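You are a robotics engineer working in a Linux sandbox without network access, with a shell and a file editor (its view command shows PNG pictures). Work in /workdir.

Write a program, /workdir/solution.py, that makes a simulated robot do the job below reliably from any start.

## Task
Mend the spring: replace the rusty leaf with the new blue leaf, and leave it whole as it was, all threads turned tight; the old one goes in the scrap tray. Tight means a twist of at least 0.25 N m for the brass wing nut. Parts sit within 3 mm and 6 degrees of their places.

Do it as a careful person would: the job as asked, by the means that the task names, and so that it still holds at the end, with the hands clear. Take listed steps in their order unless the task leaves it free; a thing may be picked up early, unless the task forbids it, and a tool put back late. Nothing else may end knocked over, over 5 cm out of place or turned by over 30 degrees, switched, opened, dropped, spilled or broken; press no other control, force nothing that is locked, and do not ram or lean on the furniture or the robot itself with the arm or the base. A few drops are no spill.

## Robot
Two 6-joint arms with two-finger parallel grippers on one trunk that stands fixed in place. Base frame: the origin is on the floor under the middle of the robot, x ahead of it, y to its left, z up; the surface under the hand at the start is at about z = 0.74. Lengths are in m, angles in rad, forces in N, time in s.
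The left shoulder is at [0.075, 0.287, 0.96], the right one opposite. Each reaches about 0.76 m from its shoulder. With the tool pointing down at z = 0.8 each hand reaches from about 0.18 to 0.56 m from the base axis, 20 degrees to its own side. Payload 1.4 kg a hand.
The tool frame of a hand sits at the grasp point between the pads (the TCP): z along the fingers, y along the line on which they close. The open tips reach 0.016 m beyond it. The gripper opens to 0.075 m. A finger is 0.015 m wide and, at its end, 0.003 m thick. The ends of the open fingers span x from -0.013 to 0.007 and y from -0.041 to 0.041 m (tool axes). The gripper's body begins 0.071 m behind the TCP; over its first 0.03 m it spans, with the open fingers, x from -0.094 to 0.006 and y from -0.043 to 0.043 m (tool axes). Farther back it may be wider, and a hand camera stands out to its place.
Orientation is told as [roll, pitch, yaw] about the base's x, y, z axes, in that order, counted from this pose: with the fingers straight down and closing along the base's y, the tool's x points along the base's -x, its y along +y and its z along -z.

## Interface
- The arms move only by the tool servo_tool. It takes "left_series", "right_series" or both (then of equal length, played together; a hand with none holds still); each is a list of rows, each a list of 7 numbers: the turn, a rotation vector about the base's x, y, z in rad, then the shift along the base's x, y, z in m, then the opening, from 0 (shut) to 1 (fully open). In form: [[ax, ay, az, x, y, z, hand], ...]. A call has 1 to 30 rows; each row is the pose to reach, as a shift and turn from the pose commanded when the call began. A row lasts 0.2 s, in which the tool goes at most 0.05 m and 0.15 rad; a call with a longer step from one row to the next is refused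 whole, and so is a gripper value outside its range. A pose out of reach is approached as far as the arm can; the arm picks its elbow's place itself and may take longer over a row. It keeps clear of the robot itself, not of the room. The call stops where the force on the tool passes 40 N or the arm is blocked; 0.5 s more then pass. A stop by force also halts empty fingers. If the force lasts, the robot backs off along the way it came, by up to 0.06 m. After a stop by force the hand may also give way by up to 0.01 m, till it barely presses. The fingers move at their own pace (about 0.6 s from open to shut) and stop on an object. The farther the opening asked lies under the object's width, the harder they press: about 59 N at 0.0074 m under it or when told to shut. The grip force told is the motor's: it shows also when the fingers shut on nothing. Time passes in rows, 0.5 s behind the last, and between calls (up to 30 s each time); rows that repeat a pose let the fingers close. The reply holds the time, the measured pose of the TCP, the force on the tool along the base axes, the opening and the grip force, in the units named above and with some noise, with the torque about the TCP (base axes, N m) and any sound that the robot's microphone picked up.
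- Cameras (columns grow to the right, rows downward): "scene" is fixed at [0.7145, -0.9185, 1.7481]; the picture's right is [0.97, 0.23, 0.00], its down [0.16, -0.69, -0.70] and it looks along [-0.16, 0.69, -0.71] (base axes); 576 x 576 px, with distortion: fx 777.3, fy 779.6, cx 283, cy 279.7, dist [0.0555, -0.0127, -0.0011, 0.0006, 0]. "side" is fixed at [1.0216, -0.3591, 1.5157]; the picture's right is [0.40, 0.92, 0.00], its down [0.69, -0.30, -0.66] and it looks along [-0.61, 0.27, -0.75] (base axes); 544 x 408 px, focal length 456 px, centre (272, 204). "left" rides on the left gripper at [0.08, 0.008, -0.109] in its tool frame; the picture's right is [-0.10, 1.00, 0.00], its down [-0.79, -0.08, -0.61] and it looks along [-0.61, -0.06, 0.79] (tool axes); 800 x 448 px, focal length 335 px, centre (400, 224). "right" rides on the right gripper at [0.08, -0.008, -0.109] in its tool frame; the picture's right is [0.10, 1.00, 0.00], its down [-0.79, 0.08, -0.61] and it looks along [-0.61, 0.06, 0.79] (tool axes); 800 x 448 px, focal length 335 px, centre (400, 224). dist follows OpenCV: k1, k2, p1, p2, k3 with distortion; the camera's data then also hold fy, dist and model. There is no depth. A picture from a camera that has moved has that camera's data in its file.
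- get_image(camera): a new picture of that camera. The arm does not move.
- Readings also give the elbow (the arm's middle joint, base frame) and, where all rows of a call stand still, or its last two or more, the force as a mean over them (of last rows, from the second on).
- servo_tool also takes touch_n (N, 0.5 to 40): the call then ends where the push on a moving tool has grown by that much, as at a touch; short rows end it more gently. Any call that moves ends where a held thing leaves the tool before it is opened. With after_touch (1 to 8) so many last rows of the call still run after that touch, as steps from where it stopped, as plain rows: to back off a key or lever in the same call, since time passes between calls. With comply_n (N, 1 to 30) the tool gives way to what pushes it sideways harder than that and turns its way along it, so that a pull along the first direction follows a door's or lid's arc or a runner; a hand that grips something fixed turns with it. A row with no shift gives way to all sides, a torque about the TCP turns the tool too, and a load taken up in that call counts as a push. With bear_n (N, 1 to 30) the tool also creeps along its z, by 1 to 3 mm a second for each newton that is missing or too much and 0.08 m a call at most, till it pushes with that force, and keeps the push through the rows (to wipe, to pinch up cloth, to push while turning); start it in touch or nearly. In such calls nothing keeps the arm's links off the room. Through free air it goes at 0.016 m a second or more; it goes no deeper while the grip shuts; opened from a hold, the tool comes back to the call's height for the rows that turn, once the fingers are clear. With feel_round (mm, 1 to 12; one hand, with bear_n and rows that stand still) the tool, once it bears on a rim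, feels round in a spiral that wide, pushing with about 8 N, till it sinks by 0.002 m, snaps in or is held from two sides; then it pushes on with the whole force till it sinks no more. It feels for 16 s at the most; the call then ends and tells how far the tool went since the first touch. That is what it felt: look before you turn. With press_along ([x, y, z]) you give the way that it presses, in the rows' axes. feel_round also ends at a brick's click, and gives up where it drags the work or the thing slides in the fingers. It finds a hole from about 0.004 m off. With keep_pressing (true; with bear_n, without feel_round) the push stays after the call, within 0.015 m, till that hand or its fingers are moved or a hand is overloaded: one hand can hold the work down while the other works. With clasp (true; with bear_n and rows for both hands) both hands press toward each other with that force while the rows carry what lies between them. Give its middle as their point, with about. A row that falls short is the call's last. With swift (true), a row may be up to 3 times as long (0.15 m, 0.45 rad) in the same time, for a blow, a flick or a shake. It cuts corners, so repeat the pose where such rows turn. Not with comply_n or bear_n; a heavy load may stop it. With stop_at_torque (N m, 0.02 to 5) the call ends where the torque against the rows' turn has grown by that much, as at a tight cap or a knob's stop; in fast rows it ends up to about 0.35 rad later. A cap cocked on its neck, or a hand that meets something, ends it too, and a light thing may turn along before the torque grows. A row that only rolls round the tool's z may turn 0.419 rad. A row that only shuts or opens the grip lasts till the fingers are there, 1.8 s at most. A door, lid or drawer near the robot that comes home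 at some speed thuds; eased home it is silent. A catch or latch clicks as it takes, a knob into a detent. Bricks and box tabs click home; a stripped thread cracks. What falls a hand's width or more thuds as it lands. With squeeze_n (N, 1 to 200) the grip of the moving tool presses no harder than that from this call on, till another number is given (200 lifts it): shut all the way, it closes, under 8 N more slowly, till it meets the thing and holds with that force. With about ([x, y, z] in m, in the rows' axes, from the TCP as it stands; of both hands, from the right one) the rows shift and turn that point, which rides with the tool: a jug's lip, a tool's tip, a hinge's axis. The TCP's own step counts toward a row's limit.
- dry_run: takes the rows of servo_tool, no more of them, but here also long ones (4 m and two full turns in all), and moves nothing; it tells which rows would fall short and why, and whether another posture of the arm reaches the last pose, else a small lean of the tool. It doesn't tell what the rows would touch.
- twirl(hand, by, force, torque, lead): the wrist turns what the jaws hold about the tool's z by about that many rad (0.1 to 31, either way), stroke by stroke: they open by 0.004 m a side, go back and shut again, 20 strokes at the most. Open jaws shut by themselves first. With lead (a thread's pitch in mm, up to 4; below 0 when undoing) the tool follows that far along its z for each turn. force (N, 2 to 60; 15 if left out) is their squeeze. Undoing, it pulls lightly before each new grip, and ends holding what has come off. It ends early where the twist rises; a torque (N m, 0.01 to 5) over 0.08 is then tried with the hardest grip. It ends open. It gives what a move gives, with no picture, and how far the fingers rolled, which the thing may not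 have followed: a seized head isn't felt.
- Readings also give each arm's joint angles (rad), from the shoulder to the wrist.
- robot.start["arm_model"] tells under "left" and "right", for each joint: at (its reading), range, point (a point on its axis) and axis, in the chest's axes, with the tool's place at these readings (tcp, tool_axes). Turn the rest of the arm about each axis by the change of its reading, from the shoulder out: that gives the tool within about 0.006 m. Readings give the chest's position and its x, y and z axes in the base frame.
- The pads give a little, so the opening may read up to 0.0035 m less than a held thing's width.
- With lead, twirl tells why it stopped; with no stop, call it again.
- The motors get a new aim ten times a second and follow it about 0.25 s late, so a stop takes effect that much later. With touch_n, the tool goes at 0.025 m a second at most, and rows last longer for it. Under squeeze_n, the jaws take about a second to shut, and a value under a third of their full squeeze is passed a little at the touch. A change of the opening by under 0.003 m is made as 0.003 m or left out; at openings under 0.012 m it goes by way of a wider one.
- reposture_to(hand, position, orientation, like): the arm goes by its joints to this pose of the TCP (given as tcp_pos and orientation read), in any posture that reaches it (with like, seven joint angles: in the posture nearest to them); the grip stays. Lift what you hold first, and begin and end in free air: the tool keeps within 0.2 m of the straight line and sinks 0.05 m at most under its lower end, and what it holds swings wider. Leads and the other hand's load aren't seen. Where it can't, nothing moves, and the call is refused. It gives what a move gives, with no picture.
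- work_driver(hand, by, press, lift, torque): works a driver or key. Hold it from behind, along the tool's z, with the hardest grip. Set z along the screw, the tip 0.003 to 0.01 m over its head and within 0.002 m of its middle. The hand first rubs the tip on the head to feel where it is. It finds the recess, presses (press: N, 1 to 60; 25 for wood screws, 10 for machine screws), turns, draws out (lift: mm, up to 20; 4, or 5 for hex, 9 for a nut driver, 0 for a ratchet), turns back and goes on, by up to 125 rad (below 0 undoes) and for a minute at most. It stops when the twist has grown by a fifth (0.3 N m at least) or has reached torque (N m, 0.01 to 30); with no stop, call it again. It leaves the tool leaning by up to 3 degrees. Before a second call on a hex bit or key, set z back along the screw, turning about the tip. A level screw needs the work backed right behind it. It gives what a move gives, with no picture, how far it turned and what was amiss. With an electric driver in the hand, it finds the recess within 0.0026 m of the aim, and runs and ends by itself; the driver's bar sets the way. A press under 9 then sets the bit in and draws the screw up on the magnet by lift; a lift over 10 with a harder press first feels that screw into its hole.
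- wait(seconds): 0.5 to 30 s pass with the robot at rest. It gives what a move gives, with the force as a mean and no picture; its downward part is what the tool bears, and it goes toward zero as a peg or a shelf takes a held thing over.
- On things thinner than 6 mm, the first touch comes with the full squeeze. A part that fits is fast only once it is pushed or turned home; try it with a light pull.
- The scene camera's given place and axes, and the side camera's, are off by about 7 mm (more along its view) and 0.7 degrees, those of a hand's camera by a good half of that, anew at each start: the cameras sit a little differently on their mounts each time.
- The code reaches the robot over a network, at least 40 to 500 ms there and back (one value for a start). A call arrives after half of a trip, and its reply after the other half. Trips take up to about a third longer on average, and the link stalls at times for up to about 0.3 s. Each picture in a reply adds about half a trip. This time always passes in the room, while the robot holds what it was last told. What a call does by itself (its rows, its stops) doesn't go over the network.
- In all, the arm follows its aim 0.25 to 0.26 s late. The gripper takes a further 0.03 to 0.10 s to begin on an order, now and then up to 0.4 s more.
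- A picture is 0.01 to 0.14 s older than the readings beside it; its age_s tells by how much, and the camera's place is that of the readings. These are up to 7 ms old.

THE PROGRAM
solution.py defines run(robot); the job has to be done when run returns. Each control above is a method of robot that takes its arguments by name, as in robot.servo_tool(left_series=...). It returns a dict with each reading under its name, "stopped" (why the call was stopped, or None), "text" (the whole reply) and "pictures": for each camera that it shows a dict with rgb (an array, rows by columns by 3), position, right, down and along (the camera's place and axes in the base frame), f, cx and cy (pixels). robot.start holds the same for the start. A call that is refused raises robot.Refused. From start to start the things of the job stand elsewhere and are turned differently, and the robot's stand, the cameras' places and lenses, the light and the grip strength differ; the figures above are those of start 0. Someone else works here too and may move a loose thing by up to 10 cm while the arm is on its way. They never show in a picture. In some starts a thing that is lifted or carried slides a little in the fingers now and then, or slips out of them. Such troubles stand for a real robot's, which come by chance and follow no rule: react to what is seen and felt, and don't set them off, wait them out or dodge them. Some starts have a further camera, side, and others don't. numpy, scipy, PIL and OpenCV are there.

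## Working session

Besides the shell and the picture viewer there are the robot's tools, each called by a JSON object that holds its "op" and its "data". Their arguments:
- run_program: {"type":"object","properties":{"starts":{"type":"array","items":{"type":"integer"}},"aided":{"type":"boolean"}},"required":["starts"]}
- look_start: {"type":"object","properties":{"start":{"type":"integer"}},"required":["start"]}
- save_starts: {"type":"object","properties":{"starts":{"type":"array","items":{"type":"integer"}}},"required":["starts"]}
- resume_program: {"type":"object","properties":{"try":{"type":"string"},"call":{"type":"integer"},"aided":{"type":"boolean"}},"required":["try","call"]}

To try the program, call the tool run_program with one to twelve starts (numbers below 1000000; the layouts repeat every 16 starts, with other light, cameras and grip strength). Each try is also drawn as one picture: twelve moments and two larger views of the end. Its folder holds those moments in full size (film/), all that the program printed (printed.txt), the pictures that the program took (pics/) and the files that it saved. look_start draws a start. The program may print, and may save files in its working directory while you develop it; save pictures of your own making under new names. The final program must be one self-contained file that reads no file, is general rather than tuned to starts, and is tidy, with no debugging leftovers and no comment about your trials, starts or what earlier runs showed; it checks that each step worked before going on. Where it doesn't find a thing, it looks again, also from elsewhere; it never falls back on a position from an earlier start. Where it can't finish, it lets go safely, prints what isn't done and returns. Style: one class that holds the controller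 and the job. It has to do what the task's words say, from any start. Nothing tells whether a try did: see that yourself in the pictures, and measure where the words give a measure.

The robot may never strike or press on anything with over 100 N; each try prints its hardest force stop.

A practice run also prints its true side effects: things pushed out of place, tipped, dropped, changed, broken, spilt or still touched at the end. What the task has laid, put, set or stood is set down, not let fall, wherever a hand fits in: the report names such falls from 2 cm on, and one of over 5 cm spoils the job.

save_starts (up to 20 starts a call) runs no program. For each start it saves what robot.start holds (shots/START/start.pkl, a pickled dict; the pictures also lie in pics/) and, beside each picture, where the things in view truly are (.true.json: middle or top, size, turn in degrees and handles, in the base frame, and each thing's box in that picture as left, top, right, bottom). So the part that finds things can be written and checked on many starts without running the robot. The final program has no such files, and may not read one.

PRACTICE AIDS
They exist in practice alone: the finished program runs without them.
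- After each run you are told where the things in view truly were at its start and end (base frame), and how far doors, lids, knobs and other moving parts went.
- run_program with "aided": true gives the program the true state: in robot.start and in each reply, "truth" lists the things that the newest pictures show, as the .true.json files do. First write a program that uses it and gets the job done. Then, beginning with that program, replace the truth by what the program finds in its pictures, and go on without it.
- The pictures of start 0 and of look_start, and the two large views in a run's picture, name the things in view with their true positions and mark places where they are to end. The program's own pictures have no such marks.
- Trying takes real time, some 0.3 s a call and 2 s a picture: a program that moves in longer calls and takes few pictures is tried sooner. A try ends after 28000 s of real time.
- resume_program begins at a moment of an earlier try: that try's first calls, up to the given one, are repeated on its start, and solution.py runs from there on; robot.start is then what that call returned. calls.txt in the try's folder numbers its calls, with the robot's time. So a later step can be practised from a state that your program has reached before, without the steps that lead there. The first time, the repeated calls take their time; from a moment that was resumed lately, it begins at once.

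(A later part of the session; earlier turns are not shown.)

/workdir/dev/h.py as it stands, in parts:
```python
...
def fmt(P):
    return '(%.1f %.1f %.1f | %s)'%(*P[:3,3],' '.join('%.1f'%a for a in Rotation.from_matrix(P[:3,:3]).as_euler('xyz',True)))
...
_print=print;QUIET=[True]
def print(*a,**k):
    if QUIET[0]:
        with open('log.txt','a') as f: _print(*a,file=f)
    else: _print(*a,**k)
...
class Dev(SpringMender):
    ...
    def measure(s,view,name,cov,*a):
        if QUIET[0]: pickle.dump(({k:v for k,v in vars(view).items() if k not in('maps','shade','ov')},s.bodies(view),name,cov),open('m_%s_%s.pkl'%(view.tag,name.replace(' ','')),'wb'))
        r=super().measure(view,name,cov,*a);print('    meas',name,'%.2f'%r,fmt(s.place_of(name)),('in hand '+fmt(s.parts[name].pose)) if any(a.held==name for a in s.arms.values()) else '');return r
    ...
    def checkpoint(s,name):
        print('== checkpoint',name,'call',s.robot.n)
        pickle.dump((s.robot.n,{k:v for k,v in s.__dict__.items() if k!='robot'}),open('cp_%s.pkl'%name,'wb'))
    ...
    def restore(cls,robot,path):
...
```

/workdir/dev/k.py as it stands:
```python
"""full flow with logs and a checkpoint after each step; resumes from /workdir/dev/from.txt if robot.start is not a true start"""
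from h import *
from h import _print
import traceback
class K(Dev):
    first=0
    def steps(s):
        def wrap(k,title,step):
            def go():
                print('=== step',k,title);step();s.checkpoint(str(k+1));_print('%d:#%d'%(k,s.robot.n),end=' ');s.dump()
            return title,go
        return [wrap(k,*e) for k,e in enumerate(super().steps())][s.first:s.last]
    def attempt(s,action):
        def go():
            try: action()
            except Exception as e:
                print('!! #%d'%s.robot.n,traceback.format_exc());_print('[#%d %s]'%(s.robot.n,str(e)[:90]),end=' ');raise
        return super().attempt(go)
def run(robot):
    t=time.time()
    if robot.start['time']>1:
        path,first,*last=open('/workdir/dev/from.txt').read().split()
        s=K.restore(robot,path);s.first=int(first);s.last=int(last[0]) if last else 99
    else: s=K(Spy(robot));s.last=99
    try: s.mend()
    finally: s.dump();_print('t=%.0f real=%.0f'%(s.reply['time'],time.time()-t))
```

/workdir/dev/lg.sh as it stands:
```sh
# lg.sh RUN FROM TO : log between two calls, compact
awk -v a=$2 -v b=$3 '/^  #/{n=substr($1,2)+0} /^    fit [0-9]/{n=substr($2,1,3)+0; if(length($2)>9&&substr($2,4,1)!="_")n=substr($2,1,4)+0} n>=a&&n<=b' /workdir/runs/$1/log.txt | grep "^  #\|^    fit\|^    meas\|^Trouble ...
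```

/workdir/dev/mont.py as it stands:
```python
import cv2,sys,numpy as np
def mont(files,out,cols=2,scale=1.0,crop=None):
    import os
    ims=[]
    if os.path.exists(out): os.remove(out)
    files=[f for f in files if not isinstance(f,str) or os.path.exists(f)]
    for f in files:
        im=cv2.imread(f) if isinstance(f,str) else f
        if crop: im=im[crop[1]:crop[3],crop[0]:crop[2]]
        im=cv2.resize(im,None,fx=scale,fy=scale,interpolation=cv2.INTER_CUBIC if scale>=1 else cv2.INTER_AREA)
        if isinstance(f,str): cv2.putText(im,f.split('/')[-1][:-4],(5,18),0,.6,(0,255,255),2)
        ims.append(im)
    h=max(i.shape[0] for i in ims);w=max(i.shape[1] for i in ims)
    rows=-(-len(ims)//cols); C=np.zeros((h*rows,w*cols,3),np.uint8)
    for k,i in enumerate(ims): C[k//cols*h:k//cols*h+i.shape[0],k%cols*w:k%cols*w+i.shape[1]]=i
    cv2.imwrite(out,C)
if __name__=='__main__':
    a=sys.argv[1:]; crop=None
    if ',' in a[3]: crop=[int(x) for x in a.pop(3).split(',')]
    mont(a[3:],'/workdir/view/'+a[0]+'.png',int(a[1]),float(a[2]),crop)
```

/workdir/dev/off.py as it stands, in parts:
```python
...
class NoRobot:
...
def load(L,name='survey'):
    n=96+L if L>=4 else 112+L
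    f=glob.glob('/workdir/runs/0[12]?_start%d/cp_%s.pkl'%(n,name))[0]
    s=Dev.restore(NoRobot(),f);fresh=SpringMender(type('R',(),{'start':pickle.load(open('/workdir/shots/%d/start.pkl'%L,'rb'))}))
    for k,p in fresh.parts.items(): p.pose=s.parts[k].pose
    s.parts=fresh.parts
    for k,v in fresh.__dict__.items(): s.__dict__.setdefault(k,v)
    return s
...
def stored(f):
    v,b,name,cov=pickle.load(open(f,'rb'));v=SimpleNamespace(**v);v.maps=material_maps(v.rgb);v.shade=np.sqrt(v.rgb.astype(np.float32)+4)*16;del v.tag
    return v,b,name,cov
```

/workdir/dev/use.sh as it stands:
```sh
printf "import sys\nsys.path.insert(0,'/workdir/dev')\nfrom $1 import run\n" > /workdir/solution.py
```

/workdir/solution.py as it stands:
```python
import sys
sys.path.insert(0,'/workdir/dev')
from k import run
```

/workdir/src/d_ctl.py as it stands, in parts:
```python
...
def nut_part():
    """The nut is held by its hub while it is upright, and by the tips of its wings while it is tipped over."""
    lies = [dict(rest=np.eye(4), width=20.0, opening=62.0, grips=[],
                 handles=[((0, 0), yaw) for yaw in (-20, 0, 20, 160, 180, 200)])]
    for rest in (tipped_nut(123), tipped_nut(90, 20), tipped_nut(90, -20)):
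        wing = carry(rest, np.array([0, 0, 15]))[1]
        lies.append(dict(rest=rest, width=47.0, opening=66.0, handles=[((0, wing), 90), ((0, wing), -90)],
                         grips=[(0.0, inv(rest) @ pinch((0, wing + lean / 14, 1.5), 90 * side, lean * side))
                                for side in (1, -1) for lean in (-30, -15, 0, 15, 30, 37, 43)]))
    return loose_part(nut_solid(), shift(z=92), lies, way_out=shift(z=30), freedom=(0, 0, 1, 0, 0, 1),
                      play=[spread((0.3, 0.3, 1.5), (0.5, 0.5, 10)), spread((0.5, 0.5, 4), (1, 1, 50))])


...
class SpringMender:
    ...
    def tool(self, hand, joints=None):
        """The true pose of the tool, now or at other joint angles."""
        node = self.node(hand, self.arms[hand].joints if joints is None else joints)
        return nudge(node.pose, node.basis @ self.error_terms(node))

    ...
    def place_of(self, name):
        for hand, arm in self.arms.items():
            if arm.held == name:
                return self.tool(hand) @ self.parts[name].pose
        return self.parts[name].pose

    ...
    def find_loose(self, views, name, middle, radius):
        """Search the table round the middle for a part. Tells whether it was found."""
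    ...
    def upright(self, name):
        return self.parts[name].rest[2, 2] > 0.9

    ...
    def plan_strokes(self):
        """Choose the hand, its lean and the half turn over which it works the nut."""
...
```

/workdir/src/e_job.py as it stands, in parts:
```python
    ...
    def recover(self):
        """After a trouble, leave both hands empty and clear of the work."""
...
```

```bash
cd /workdir && python3 - <<'E'
s=open('dev/k.py').read()
s=s.replace('''    def attempt(s,action):''','''    drops=None
    def play(s,hand,commands,**o):
        """dev: lets go on purpose now and then, to practise the recovery"""
        arm=s.arms[hand]
        if s.drops is None:
            a=open('/workdir/dev/drop.txt').read().split();s.chance,s.drops,s.which=float(a[0]),int(a[1]),a[2:]
            s.rng=np.random.default_rng(int(abs(s.base[0,3])*1e4)%100000+s.robot.n+int(time.time()))
        if arm.held and s.drops and len(commands)>3 and (not s.which or any(w in arm.held for w in s.which)) and not o:
            P=[s.tool(hand,j)@s.parts[arm.held].pose for j in commands]
            if norm(P[-1][:3,3]-s.place_of(arm.held)[:3,3])>28 and max(p[2,3] for p in P)>32 and s.rng.random()<s.chance:
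                ok=[i for i in range(1,min(len(P),14)) if P[i][2,3]>28 and not(s.parts[arm.held].fitted and 'pin' in arm.held and P[i][1,3]>-95)]
                if ok:
                    r=s.rng.choice(ok);s.drops-=1
                    stop=super().play(hand,commands[:r+1])
                    if stop: return stop
                    print('  #%d DROP'%s.robot.n,arm.held,fmt(s.place_of(arm.held)));_print('[#%d DROP %s at %s]'%(s.robot.n,arm.held,s.place_of(arm.held)[:3,3].round()),end=' ')
                    arm.opening=s.parts[arm.held].width+7;super().play(hand,commands[r:r+3]);arm.aim=arm.joints
                    return 'dropped'
        return super().play(hand,commands,**o)
    def attempt(s,action):''')
s=s.replace("s.first=int(first);","s.drops=None;s.first=int(first);")
open('dev/k.py','w').write(s)
E
echo "0 0" > dev/drop.txt; echo "/workdir/runs/033_start215/cp_9.pkl 9 10" > dev/from.txt; sh dev/use.sh k
cat > dev/p4.py <<'E'
from off import *
import time
s=Dev.restore(NoRobot(),'/workdir/runs/033_start218/cp_1.pkl')
s.plan_strokes();print(s.strokes.hand,s.strokes.low,fmt(s.strokes.grip))
s=Dev.restore(NoRobot(),'/workdir/runs/033_start215/cp_9.pkl')
for f in ('298_left','286_left','288_left','276_left','278_left','341_scene'):
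  v,b,name,cov=stored('/workdir/runs/033_start215/m_%s_nut.pkl'%f);v.tag='x'
  del v.tag
  s.arms['left'].width=62
  QUIET[0]=True;t=time.time()
  r=s.find_loose([v],'nut',(0,-50),430);QUIET[0]=False
  print(f,r,fmt(s.parts['nut'].pose),time.time()-t)
E
cd dev; sed -i "s/if QUIET\[0\]: pickle.dump/if QUIET[0] and hasattr(view,'tag'): pickle.dump/" h.py; python3 p4.py; cut -c1-120 log.txt | grep -v "^    meas" | head -70; rm log.txt
```

```text
left -75 (-1.7 0.0 20.8 | 180.0 15.0 180.0)
298_left True (-6.3 -94.4 15.2 | 123.3 0.1 -95.2) 1.4808628559112549
286_left True (-6.3 -94.1 15.4 | 123.0 -0.0 -96.0) 1.1669273376464844
288_left True (-6.9 -93.5 15.5 | 123.0 -0.0 -93.4) 0.9410209655761719
276_left True (14.2 -94.7 -0.0 | -0.1 0.1 90.2) 1.5710375308990479
278_left True (14.1 -94.7 -0.0 | 0.1 -0.2 90.0) 1.5927162170410156
341_scene True (-7.5 -94.4 15.5 | 123.0 -0.0 -97.6) 0.8556153774261475
    fit  nut n 134 score 0.75 agree 0.32 [3.3 -1.0 -0.0 | 0.02 -0.07 -0.24] 0.1s
    fit  nut n 163 score 0.77 agree 0.33 [1.6 -1.4 2.7 | -1.85 -1.61 -1.50] 0.1s
    fit  nut n 146 score 0.80 agree 0.45 [0.8 -3.0 2.3 | -12.33 9.33 0.55] 0.1s
    fit  nut n 164 score 0.97 agree 0.76 [-2.1 0.1 0.5 | 0.32 -2.72 1.65] 0.1s
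    fit  nut n 150 score 0.81 agree 0.25 [-8.6 3.1 0.1 | 1.10 2.92 0.06] 0.1s
    fit  nut n 155 score 0.83 agree 0.25 [-3.8 5.3 0.1 | 0.67 1.25 -1.89] 0.1s
    fit  nut n 169 score 0.87 agree 0.35 [2.6 11.6 0.3 | 10.68 2.38 -7.88] 0.1s
    fit  nut n 178 score 0.76 agree 0.40 [-6.7 -2.4 3.0 | -2.04 5.46 0.00] 0.1s
    fit  nut n 188 score 0.78 agree 0.28 [-2.5 -6.9 4.5 | 1.37 -4.67 1.04] 0.1s
    fit  nut n 159 score 0.83 agree 0.67 [-7.8 -3.2 3.8 | 31.58 5.15 17.42] 0.1s
    fit  nut n 115 score 0.71 agree 0.30 [-14.6 -2.7 0.0 | -0.01 0.00 10.54] 0.1s
    fit  nut n 118 score 0.72 agree 0.28 [-14.9 -4.3 1.8 | -1.93 1.17 10.01] 0.1s
    fit  nut n 118 score 0.74 agree 0.33 [-14.0 -3.1 -11.3 | -24.12 -10.65 0.10] 0.1s
    fit  nut n 113 score 0.96 agree 0.78 [0.6 -0.7 -1.0 | 0.04 -3.31 2.16] 0.1s
    fit  nut n 104 score 0.96 agree 0.56 [2.3 -0.8 -3.2 | -3.08 -8.67 -0.07] 0.1s
    fit  nut n 96 score 0.97 agree 0.53 [0.5 0.2 -2.2 | -1.26 3.61 0.10] 0.1s
    fit  nut n 61 score 0.79 agree 0.52 [-15.3 -4.0 -0.0 | -0.01 -0.01 11.13] 0.1s
    fit  nut n 68 score 0.98 agree 0.84 [1.4 -1.1 -1.8 | -0.00 -1.16 0.78] 0.1s
    fit  nut n 79 score 0.91 agree 0.65 [3.9 -1.4 -4.0 | -2.59 -7.18 -0.02] 0.1s
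    fit  nut n 57 score 0.91 agree 0.49 [3.1 1.2 -6.6 | -2.38 6.58 0.05] 0.1s
    fit  nut n 145 score 0.96 agree 0.76 [0.4 0.7 -0.0 | -0.05 0.08 -1.77] 0.1s
    fit  nut n 153 score 0.77 agree 0.27 [-1.4 0.3 0.4 | -0.01 2.58 -1.67] 0.1s
    fit  nut n 156 score 0.77 agree 0.25 [-1.4 0.2 0.3 | -0.61 2.07 -2.25] 0.1s
    fit  nut n 155 score 0.80 agree 0.30 [-2.4 3.3 -1.7 | 9.86 -6.67 -13.47] 0.1s
    fit  nut n 167 score 0.71 agree 0.28 [4.8 -1.7 1.0 | 1.26 3.55 0.03] 0.1s
    fit  nut n 152 score 0.71 agree 0.24 [4.7 -0.6 1.1 | 0.23 2.58 0.99] 0.1s
    fit  nut n 171 score 0.72 agree 0.19 [5.0 -2.4 0.4 | 3.30 2.61 5.18] 0.1s
    fit  nut n 147 score 0.68 agree 0.26 [-0.6 -0.2 1.7 | -0.28 0.83 -0.01] 0.1s
    fit  nut n 142 score 0.69 agree 0.29 [-0.1 -0.2 3.1 | 0.31 -5.72 -0.97] 0.1s
    fit  nut n 129 score 0.74 agree 0.33 [13.0 -13.6 4.8 | -23.06 -13.97 -17.35] 0.1s
    fit  nut n 166 score 0.98 agree 0.80 [0.3 -0.6 -0.0 | 0.08 -0.19 2.00] 0.1s
    fit  nut n 172 score 0.75 agree 0.22 [-3.4 -0.1 0.0 | -0.03 3.88 -2.56] 0.1s
    fit  nut n 172 score 0.75 agree 0.23 [-2.5 -1.0 0.7 | 0.23 3.93 -2.68] 0.1s
    fit  nut n 160 score 0.77 agree 0.28 [-0.1 -2.6 1.6 | 2.83 0.03 -9.40] 0.1s
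    fit  nut n 184 score 0.74 agree 0.18 [1.2 -0.4 3.3 | 2.31 6.43 -0.02] 0.1s
    fit  nut n 181 score 0.75 agree 0.20 [1.0 -1.2 3.4 | 2.27 7.16 1.81] 0.1s
    fit  nut n 172 score 0.78 agree 0.26 [-3.8 -4.6 3.9 | -10.20 8.96 4.04] 0.1s
    fit  nut n 174 score 0.65 agree 0.26 [-5.2 -1.9 -3.6 | 2.19 -5.96 0.02] 0.1s
    fit  nut n 175 score 0.66 agree 0.25 [-9.0 -4.6 -2.2 | -3.95 3.82 1.80] 0.1s
    fit  nut n 173 score 0.73 agree 0.25 [3.8 -0.7 2.1 | 6.70 4.99 35.20] 0.1s
    fit  nut n 55 score 0.76 agree 0.38 [3.4 7.5 0.0 | -0.01 -0.01 7.26] 0.1s
    fit  nut n 55 score 0.76 agree 0.44 [3.3 5.5 1.7 | -0.57 -0.96 9.13] 0.1s
    fit  nut n 56 score 0.79 agree 0.59 [7.2 2.9 4.8 | 5.29 -23.78 1.29] 0.1s
    fit  nut n 43 score 0.87 agree 0.77 [-4.4 3.6 5.4 | 0.01 -1.36 0.91] 0.1s
    fit  nut n 46 score 0.82 agree 0.50 [-3.8 1.4 11.8 | 0.10 0.28 -0.01] 0.1s
    fit  nut n 0 score 0.00 agree 0.00 [0.0 0.0 0.0 | 0.00 0.00 0.00] 0.0s
    fit  nut n 0 score 0.00 agree 0.00 [0.0 0.0 0.0 | 0.00 0.00 0.00] 0.0s
    fit  nut n 0 score 0.00 agree 0.00 [0.0 0.0 0.0 | 0.00 0.00 0.00] 0.0s
```

```bash
cd /workdir && python3 - <<'E'
s=open('dev/k.py').read()
s=s.replace("""        path,first,*last=open('/workdir/dev/from.txt').read().split()
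""","""        L=[l.split() for l in open('/workdir/dev/from.txt') if l.strip()]
        def miss(l):
            r=pickle.load(open(l[0],'rb'))[1]['reply'];return sum(norm(np.subtract(r[h+'_tcp_pos'],robot.start[h+'_tcp_pos'])) for h in HANDS)+1e-4*abs(r['time']-robot.start['time'])
        path,first,*last=min(L,key=miss)
""")
open('dev/k.py','w').write(s)
E
cat > dev/from.txt <<'E'
/workdir/runs/033_start215/cp_9.pkl 9 10
/workdir/runs/033_start211/cp_6.pkl 6 7
E
```

```text
(no output)
```

{"op": "resume_program", "data": {"try": "033_start215", "call": 274}}

```text
start 215: the program ran to its end; ended at 1067 s after 183 calls; force stops 0; side effects: none; picture: runs/034_start215/film.png
truly, at the start (base frame, m): long black leaf middle [0.435, 0.152, 0.804], turned -45.0 degrees; blue leaf middle [0.343, 0.187, 0.749], turned -132.0 degrees; short black leaf middle [0.435, 0.152, 0.826], turned -45.0 degrees; red clip pin middle [0.354, 0.224, 0.824], turned -45.0 degrees; red clip pin middle [0.507, 0.071, 0.824], turned -45.0 degrees; brass wing nut middle [0.435, 0.152, 0.844], turned -45.0 degrees; rusty leaf middle [0.435, 0.152, 0.815], turned -45.0 degrees; scrap top [0.53, -0.134, 0.744], turned -45.0 degrees; scrap tray middle [0.53, -0.134, 0.752], turned -45.0 degrees; leaflet middle [0.614, 0.338, 0.873], turned -46.0 degrees
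truly, at the end (base frame, m): long black leaf middle [0.435, 0.152, 0.804], turned -45.0 degrees; blue leaf middle [0.435, 0.152, 0.815], turned -45.0 degrees; short black leaf middle [0.435, 0.151, 0.826], turned -45.0 degrees; red clip pin middle [0.355, 0.378, 0.747], turned -60.0 degrees; red clip pin middle [0.397, 0.013, 0.747], turned -75.0 degrees; brass wing nut middle [0.435, 0.152, 0.844], turned 37.0 degrees; rusty leaf middle [0.518, -0.124, 0.753], turned -45.0 degrees; scrap top [0.53, -0.134, 0.744], turned -45.0 degrees; leaflet middle [0.614, 0.338, 0.873], turned -46.0 degrees; scrap tray middle [0.53, -0.134, 0.752], turned -45.0 degrees
[#281 stopped in row 8 (left hand): the held thing left the tool; the commanded pose is now the ] [#301 stopped in row 4 (left hand): the held thing left the tool; the commanded pose is now the ] 9:#457 t=1066 real=425
```

```bash
cd /workdir && sh dev/lg.sh 034_start215 281 375 150 | grep -v "fit.*stand\|^fit" | head -100
```

```text
#281 l -> (14 -97 55) off [-0.7 -1.1 -2.0] F [-0 1 -0] w 0.0 stopped in row 8 (left hand): the held thing left the tool; the commanded pose is now the
Trouble: stopped in row 8 (left hand): the held thing left the tool; the commanded pose is now the measured one
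#283 open left 62 -> 62.4 f 0
#284 l -> (13 -98 88) off [-0.1 0.2 0.1] F [-1 -1 -2] w 62.4 
=== step 9 screw the nut tight
#285 l -> (-70 -20 210) off [0.9 0.4 1.2] F [ 2 1 -0] w 62.4 
#287 l -> (-183 -12 253) off [1.5 0.3 1.7] F [ 3 0 -0] w 62.4 
#290 l -> (-276 50 253) off [-0.2 1.0 0.7] F [0 3 1] w 62.4 
#292 l -> (-262 43 263) off [0.3 0.1 1.6] F [-1 -1 -2] w 62.4 
meas nut 0.00 (-10.5 -95.0 0.0 | 0.0 0.0 80.0) 
meas nut 0.00 (-10.5 -95.0 0.0 | 0.0 0.0 80.0) 
meas nut 0.00 (-10.5 -95.0 0.0 | 0.0 0.0 80.0) 
meas nut 0.80 (-3.9 -96.4 15.4 | 123.0 0.0 -102.6) 
meas nut 0.48 (-1.4 -96.7 10.4 | 90.1 -19.9 -106.0) 
meas nut 0.00 (-4.5 -95.0 10.3 | 90.0 20.0 -96.0) 
meas nut 0.48 (-4.4 -95.6 14.9 | 93.4 15.4 -96.3) 
#294 l -> (-22 -92 87) off [-0.0 -0.5 -0.7] F [-1 -0 2] w 66.4 
meas nut 0.63 (-4.5 -95.7 15.3 | 123.0 -0.1 -100.3) 
#296 l -> (-23 -92 41) off [-1.9 -0.1 -1.2] F [0 0 2] w 66.4 
meas nut 0.76 (-6.6 -98.7 15.1 | 122.8 0.1 -100.5) 
#298 l -> (-25 -95 17) off [-1.6 -0.5 -0.3] F [-1 1 4] w 66.2 
#299 open left 0 -> 48.3 f 56
#300 l -> (-26 -96 52) off [-1.5 -1.0 -1.0] F [ 0 -1 -4] w 48.3 
#301 l -> (-267 108 50) off [231.6 -190.6 80.5] F [-1 0 -0] w 0.0 stopped in row 4 (left hand): the held thing left the tool; the commanded pose is no
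Trouble: stopped in row 4 (left hand): the held thing left the tool; the commanded pose is now the measured one
#303 open left 66 -> 65.9 f 0
#304 l -> (-35 -83 166) off [0.1 0.3 -0.3] F [ 1 -0 -2] w 65.9 
=== step 9 screw the nut tight
#305 l -> (-70 -20 210) off [-0.2 -0.2 -2.2] F [-3 -3 -0] w 65.9 
#307 l -> (-184 -13 253) off [0.8 0.2 0.3] F [3 1 1] w 65.9 
#310 l -> (-277 49 253) off [0.2 1.0 0.4] F [0 1 0] w 65.9 
#312 l -> (-262 43 263) off [0.2 0.7 0.0] F [-0 1 -0] w 65.9 
meas nut 0.87 (-15.4 -103.3 -0.0 | 0.0 0.0 43.4) 
meas nut 0.64 (-22.2 -97.4 15.4 | 123.0 -0.0 45.3) 
meas nut 0.62 (-24.2 -97.0 10.4 | 90.0 -20.0 55.6) 
meas nut 0.00 (-27.0 -92.0 10.3 | 90.0 20.0 44.0) 
meas nut 0.51 (-23.8 -95.4 11.4 | 88.1 17.9 40.0) 
#314 l -> (-17 -104 91) off [0.1 -1.5 -0.2] F [ 0 -0 1] w 62.1 
meas nut 0.77 (-14.2 -104.6 0.0 | 0.1 0.2 44.3) 
#316 l -> (-15 -106 45) off [-0.4 0.1 -0.4] F [0 1 1] w 62.1 
meas nut 0.81 (-13.5 -104.9 0.2 | -0.0 0.0 44.0) 
#318 l -> (-15 -106 21) off [-0.3 0.6 -0.8] F [0 1 2] w 62.1 
#319 open left 0 -> 19.7 f 56
#320 l -> (-15 -105 54) off [-1.6 0.0 -2.0] F [ 2 1 -3] w 19.7 
#321 l -> (1 -2 145) off [0.5 0.4 -1.1] F [0 0 0] w 19.7 
#322 l -> (1 -2 130) off [-0.4 -0.3 0.2] F [0 0 0] w 19.7 
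meas nut 0.83 (0.2 0.3 113.0 | -0.2 -0.5 115.0) in hand (2.9 -0.3 18.5 | 179.6 -14.5 179.9)
#324 l -> (1 -2 128) off [0.7 -0.2 0.1] F [ 1 -1 1] w 19.7 
#325 l -> (1 -2 125) off [-0.3 -0.3 -0.7] F [ 0 -1 1] w 19.7 
#326 l -> (1 -2 123) off [-0.9 -0.7 -0.4] F [-4 -2 -0] w 19.7 
#327 l -> (1 -2 121) off [-0.8 -0.3 1.4] F [ 0 -1 3] w 19.7 
#328 l -> (1 -1 121) off [-0.8 -0.6 1.5] F [ 1 -1 3] w 19.7 
#329 l -> (1 -2 121) off [-0.9 -0.0 1.4] F [ 2 -0 4] w 19.7 
#330 l -> (0 -2 121) off [-0.1 -0.4 1.5] F [3 0 5] w 19.7 
#331 l -> (1 -1 121) off [-0.8 -0.5 1.4] F [-0 -0 5] w 19.7 
#332 l -> (0 -2 121) off [0.6 -0.8 2.2] F [2 1 1] w 19.7 
#333 l -> (0 -1 121) off [0.1 -1.0 1.8] F [ 1 -1 4] w 19.7 
#334 l -> (2 -2 121) off [-0.9 -0.5 1.6] F [-5 -1 2] w 19.7 
#335 l -> (1 -3 122) off [0.1 -0.6 0.4] F [-2 -1 0] w 19.7 
meas nut 0.79 (-0.2 -0.6 104.6 | 0.9 -0.1 115.1) in hand (2.7 -0.0 18.6 | -179.2 -14.3 179.7)
#337 l -> (0 -0 128) off [0.6 0.6 -1.7] F [ 5 1 -0] w 19.7 
meas nut 0.74 (1.3 -0.0 108.7 | -0.4 0.2 115.0) in hand (3.8 0.0 17.2 | -179.5 -14.6 179.8)
#339 l -> (0 -1 124) off [-0.2 0.0 1.1] F [-0 0 0] w 19.7 
#340 l -> (0 -1 124) off [0.5 -0.6 -0.4] F [-2 -0 1] w 19.7 
#341 l -> (0 -1 122) off [0.3 -0.2 -0.8] F [-2 1 1] w 19.7 
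#342 l -> (0 -1 120) off [-1.1 0.0 -0.4] F [ 0 1 -0] w 19.7 
#343 l -> (0 -0 118) off [-0.7 -0.2 -0.1] F [-1 -0 0] w 19.7 
#344 l -> (-1 -1 118) off [-0.1 0.2 0.1] F [ 1 -1 1] w 19.7 
meas nut 0.80 (-0.7 0.7 101.2 | 0.7 -0.8 114.9) in hand (3.7 0.2 17.3 | -178.8 -14.1 179.7)
#346 l -> (-1 2 115) off [1.0 -1.5 2.6] F [-4 -2 0] w 19.7 
#347 open left 62 -> 61.8 f 0
#349 l -> (1 -2 140) off [1.2 0.1 1.4] F [0 1 1] w 61.8 
meas nut 0.85 (-0.1 0.2 100.7 | -0.5 0.2 -63.8) 
#351 l -> (0 -1 121) off [0.7 0.5 1.2] F [-1 1 1] w 61.8 
#352 l -> (0 -1 121) off [-0.4 0.2 -1.5] F [-1 0 1] w 61.8 
#353 l -> (0 -1 121) off [-1.1 -0.6 -1.1] F [-4 -1 -0] w 61.8 
#354 l -> (0 -1 121) off [0.4 0.3 0.8] F [-0 -0 0] w 61.8 
#355 open left 0 -> 19.7 f 56
#356 l -> (-1 2 120) off [0.5 -0.9 1.3] F [-3 -2 1] w 19.7 
#357 open left 62 -> 61.6 f 0
#359 l -> (1 -2 145) off [1.0 -0.6 1.9] F [0 1 1] w 61.6 
meas nut 0.82 (-0.1 -0.1 100.5 | 0.4 -0.2 116.8) 
#361 l -> (1 -2 121) off [-0.3 -0.2 0.5] F [0 0 2] w 61.6 
#362 open left 0 -> 19.7 f 56
#363 l -> (-1 2 120) off [-0.5 0.9 1.0] F [-3 -2 -1] w 19.7 
#364 open left 62 -> 62.1 f 0
#366 l -> (1 -2 145) off [1.2 0.3 2.4] F [2 0 3] w 62.1 
meas nut 0.84 (-0.1 -0.1 100.1 | -0.1 0.1 -63.2) 
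#368 l -> (1 -2 121) off [-0.3 -0.1 -1.4] F [-1 -1 2] w 62.1 
#369 l -> (1 -2 121) off [-0.6 -0.5 0.1] F [-4 -0 -1] w 62.1 
#370 open left 0 -> 19.7 f 56
#371 l -> (-1 2 119) off [-0.0 0.3 0.3] F [-4 -3 0] w 19.7 
#372 open left 62 -> 61.8 f 0
#374 l -> (1 -2 144) off [-0.9 -1.0 -0.0] F [-4 -1 0] w 61.8 
meas nut 0.79 (-0.3 0.0 99.1 | 0.2 -0.0 117.2) 
```

```bash
cd /workdir && sed -i 's/rest=rest, width=47.0/rest=rest, width=48.0/' src/d_ctl.py && python3 - <<'E'
s=open('dev/k.py').read()
s=s.replace('''    drops=None
''','''    def recover(s):
        super().recover();s.checkpoint('r%d'%s.robot.n)
    drops=None
''')
s=s.replace("if arm.held and s.drops and","if arm.held and s.upright(arm.held) and s.drops and")
open('dev/k.py','w').write(s)
E
echo "1 4 nut" > dev/drop.txt; echo "/workdir/runs/033_start219/cp_9.pkl 9 10" > dev/from.txt; cat runs/033_start219/printed.txt
```

```text
0:#13 1:#28 2:#42 3:#56 4:#171 5:#187 6:#205 7:#254 8:#349 9:#475 10:#515 11:#551 12:#552 t=1194 real=1099
```

{"op": "resume_program", "data": {"try": "033_start219", "call": 349}}

```text
start 219: the program ran to its end; ended at 835 s after 37 calls; force stops 0; side effects: none; picture: runs/035_start219/film.png
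truly, at the start (base frame, m): long black leaf middle [0.4, 0.258, 0.804], turned -45.0 degrees; blue leaf middle [0.169, 0.404, 0.749], turned -62.0 degrees; short black leaf middle [0.4, 0.258, 0.826], turned -45.0 degrees; red clip pin middle [0.318, 0.33, 0.824], turned -45.0 degrees; red clip pin middle [0.471, 0.177, 0.824], turned -45.0 degrees; brass wing nut middle [0.4, 0.258, 0.844], turned -45.0 degrees; rusty leaf middle [0.4, 0.258, 0.815], turned -45.0 degrees; scrap top [0.422, 0.081, 0.744], turned -43.0 degrees; leaflet middle [0.491, 0.47, 0.873], turned -65.0 degrees; scrap tray middle [0.422, 0.081, 0.752], turned -43.0 degrees
truly, at the end (base frame, m): long black leaf middle [0.4, 0.258, 0.804], turned -45.0 degrees; blue leaf middle [0.399, 0.259, 0.815], turned -45.0 degrees; short black leaf middle [0.4, 0.258, 0.827], turned -45.0 degrees; red clip pin middle [0.289, 0.587, 0.747], turned 30.0 degrees; red clip pin middle [0.369, 0.016, 0.747], turned -120.0 degrees; brass wing nut middle [0.155, 0.506, 0.752], turned 135.0 degrees; rusty leaf middle [0.412, 0.089, 0.753], turned -42.0 degrees; scrap top [0.422, 0.081, 0.744], turned -42.0 degrees; leaflet middle [0.491, 0.47, 0.873], turned -65.0 degrees; scrap tray middle [0.422, 0.081, 0.752], turned -42.0 degrees
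[#357 DROP nut at [-350.    0.   32.]] [#358 dropped] [#370 the nut is nowhere to be seen] [#380 no hand can get at the nut] [#381 no hand can get at the nut] [#382 no hand can get at the nut] [#383 no hand can get at the nut] [#384 no hand can get at the nut] [#385 no hand can get at the nut] t=835 real=80
```

```bash
cd /workdir && sh dev/lg.sh 035_start219 349 390 150 | grep -v "fit.*stand" | head -70; R=runs/035_start219; ls $R/ov_36* $R/ov_37*; python3 dev/mont.py a 3 0.4 $R/ov_363*.jpg $R/ov_365*.jpg $R/ov_367*.jpg $R/ov_368*.jpg $R/ov_369*.jpg $R/ov_37[0-9]*.jpg
```

```text
#351 l -> (-350 1 91) off [-2.1 -0.4 1.1] F [ 1 -0 1] w 61.9 
fit 352 nut n 147 s0.96 a0.90 [-0.5 -0.8 -0.0 | -0.10 0.16 0.04]
meas nut 0.86 (-351.5 1.9 -0.0 | -0.1 0.2 -179.6) 
#353 l -> (-350 2 45) off [0.1 -0.3 1.2] F [-0 -1 1] w 61.9 
fit 354 nut n 160 s0.97 a0.89 [-1.2 0.6 0.1 | 0.05 0.05 -0.35]
meas nut 0.87 (-350.3 1.3 0.1 | 0.1 0.1 -180.0) 
#355 l -> (-349 1 21) off [-0.1 -1.0 -0.6] F [-1 -1 1] w 61.9 
#356 open left 0 -> 19.8 f 59
#357 DROP nut (-350.1 0.3 31.7 | 0.3 0.1 -179.6)
#358 l -> (-349 0 55) off [1.2 1.2 1.8] F [-1 -1 -2] w 26.8 dropped 
Trouble: dropped
#360 open left 62 -> 61.7 f 0
#361 l -> (-348 2 93) off [0.4 0.4 1.1] F [-0 0 -3] w 61.7 
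=== step 9 screw the nut tight
#362 l -> (-70 -20 210) off [0.1 -0.3 -0.6] F [-1 -1 -0] w 61.7 
#364 l -> (-84 -70 254) off [0.2 0.2 0.8] F [-3 0 -2] w 61.7 
#367 l -> (-176 -6 254) off [-0.3 0.8 1.7] F [1 2 2] w 61.7 
#369 l -> (-162 -13 264) off [-1.2 0.9 0.8] F [-0 0 -1] w 61.7 
fit 363 nut n 55 s0.71 a0.40 [12.1 -6.8 0.1 | -0.01 -0.05 -2.10]
meas nut 0.00 (-232.5 376.0 0.0 | 0.0 0.0 140.0) 
fit 363 nut n 53 s0.72 a0.42 [9.0 -3.6 3.1 | -0.34 0.26 -5.25]
meas nut 0.00 (-232.5 376.0 0.0 | 0.0 0.0 140.0) 
fit 363 nut n 53 s0.75 a0.36 [6.9 -0.9 2.3 | 12.12 1.73 -9.01]
meas nut 0.00 (-232.5 376.0 0.0 | 0.0 0.0 140.0) 
fit 363 nut n 54 s0.66 a0.13 [-13.3 1.6 2.4 | -0.00 1.03 -0.66]
meas nut 0.00 (-228.0 377.5 15.4 | 123.0 0.0 -60.0) 
fit 363 nut n 55 s0.66 a0.18 [-9.2 4.8 1.9 | 0.15 1.53 -0.58]
meas nut 0.00 (-228.0 377.5 15.4 | 123.0 0.0 -60.0) 
fit 363 nut n 54 s0.66 a0.41 [-3.4 5.1 3.6 | -2.22 15.95 11.15]
meas nut 0.00 (-228.0 377.5 15.4 | 123.0 0.0 -60.0) 
fit 363 nut n 50 s0.74 a0.36 [0.1 -0.0 -4.4 | 4.15 11.38 -0.01]
meas nut 0.00 (-243.0 383.5 10.3 | 90.0 -20.0 -16.0) 
fit 363 nut n 46 s0.75 a0.28 [2.0 0.2 -4.6 | 2.99 6.54 0.11]
meas nut 0.00 (-243.0 383.5 10.3 | 90.0 -20.0 -16.0) 
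fit 363 nut n 52 s0.76 a0.38 [2.7 -2.4 1.9 | 0.38 14.39 9.99]
meas nut 0.00 (-243.0 383.5 10.3 | 90.0 -20.0 -16.0) 
fit 363 nut n 56 s0.66 a0.38 [4.6 1.7 -9.2 | 1.15 -3.18 -0.01]
meas nut 0.00 (-243.0 383.5 10.3 | 90.0 20.0 -16.0) 
fit 363 nut n 36 s0.68 a0.42 [-8.6 3.0 -11.8 | 0.43 -1.58 0.55]
meas nut 0.00 (-243.0 383.5 10.3 | 90.0 20.0 -16.0) 
fit 363 nut n 52 s0.76 a0.23 [2.3 -0.8 1.2 | -17.42 5.03 33.43]
meas nut 0.00 (-243.0 383.5 10.3 | 90.0 20.0 -16.0) 
fit 363 nut n 101 s0.50 a0.20 [-0.0 0.3 1.8 | -0.16 -0.23 5.12]
meas nut 0.00 (0.0 0.0 92.0 | 0.0 0.0 0.0) 
fit 363 nut n 94 s0.50 a0.16 [0.0 0.1 1.5 | 0.57 0.56 15.98]
meas nut 0.00 (0.0 0.0 92.0 | 0.0 0.0 0.0) 
Trouble: the nut is nowhere to be seen
=== step 9 screw the nut tight
#372 l -> (-70 -20 210) off [0.2 -0.1 -1.5] F [0 1 1] w 61.7 
#374 l -> (-84 -70 254) off [0.0 -0.7 -0.1] F [-1 0 -0] w 61.7 
#377 l -> (-176 -6 254) off [-0.9 0.1 1.3] F [0 2 0] w 61.7 
#379 l -> (-162 -13 264) off [-0.8 0.4 1.0] F [ 0 -1 -2] w 61.7 
fit 373 nut n 60 s0.69 a0.27 [4.9 -1.3 0.0 | 0.01 0.00 5.36]
meas nut 0.00 (-234.0 376.0 0.0 | 0.0 0.0 132.0) 
fit 373 nut n 60 s0.70 a0.27 [0.8 0.3 0.8 | -0.38 1.65 -2.20]
meas nut 0.00 (-234.0 376.0 0.0 | 0.0 0.0 132.0) 
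fit 373 nut n 64 s0.71 a0.34 [-0.9 -0.8 0.6 | -11.40 4.73 0.81]
meas nut 0.00 (-234.0 376.0 0.0 | 0.0 0.0 132.0) 
fit 373 nut n 62 s0.65 a0.15 [-10.0 1.2 1.8 | 0.01 2.81 -1.82]
meas nut 0.00 (-228.0 377.5 15.4 | 123.0 0.0 -60.0) 
fit 373 nut n 53 s0.66 a0.19 [-7.2 3.2 0.9 | 0.36 2.01 -1.02]
meas nut 0.00 (-228.0 377.5 15.4 | 123.0 0.0 -60.0) 
fit 373 nut n 64 s0.66 a0.28 [-3.8 7.3 3.1 | 15.79 12.91 14.45]
meas nut 0.00 (-228.0 377.5 15.4 | 123.0 0.0 -60.0) 
fit 373 nut n 53 s0.73 a0.58 [3.1 -1.1 -9.4 | -0.76 -2.04 -0.02]
meas nut 0.43 (-235.7 391.7 10.4 | 90.0 -20.0 -18.2) 
fit 373 nut n 58 s0.65 a0.41 [2.3 0.9 -9.7 | -1.00 2.67 0.00]
meas nut 0.00 (-241.5 383.5 10.3 | 90.0 20.0 -16.0) 
fit 373 nut n 57 s0.64 a0.44 [3.0 2.6 -7.3 | -2.31 2.64 -0.41]
meas nut 0.00 (-241.5 383.5 10.3 | 90.0 20.0 -16.0) 
runs/035_start219/ov_363_left.jpg
runs/035_start219/ov_365_left.jpg
runs/035_start219/ov_368_left.jpg
runs/035_start219/ov_370_left.jpg
runs/035_start219/ov_373_left.jpg
runs/035_start219/ov_375_left.jpg
runs/035_start219/ov_378_left.jpg
```

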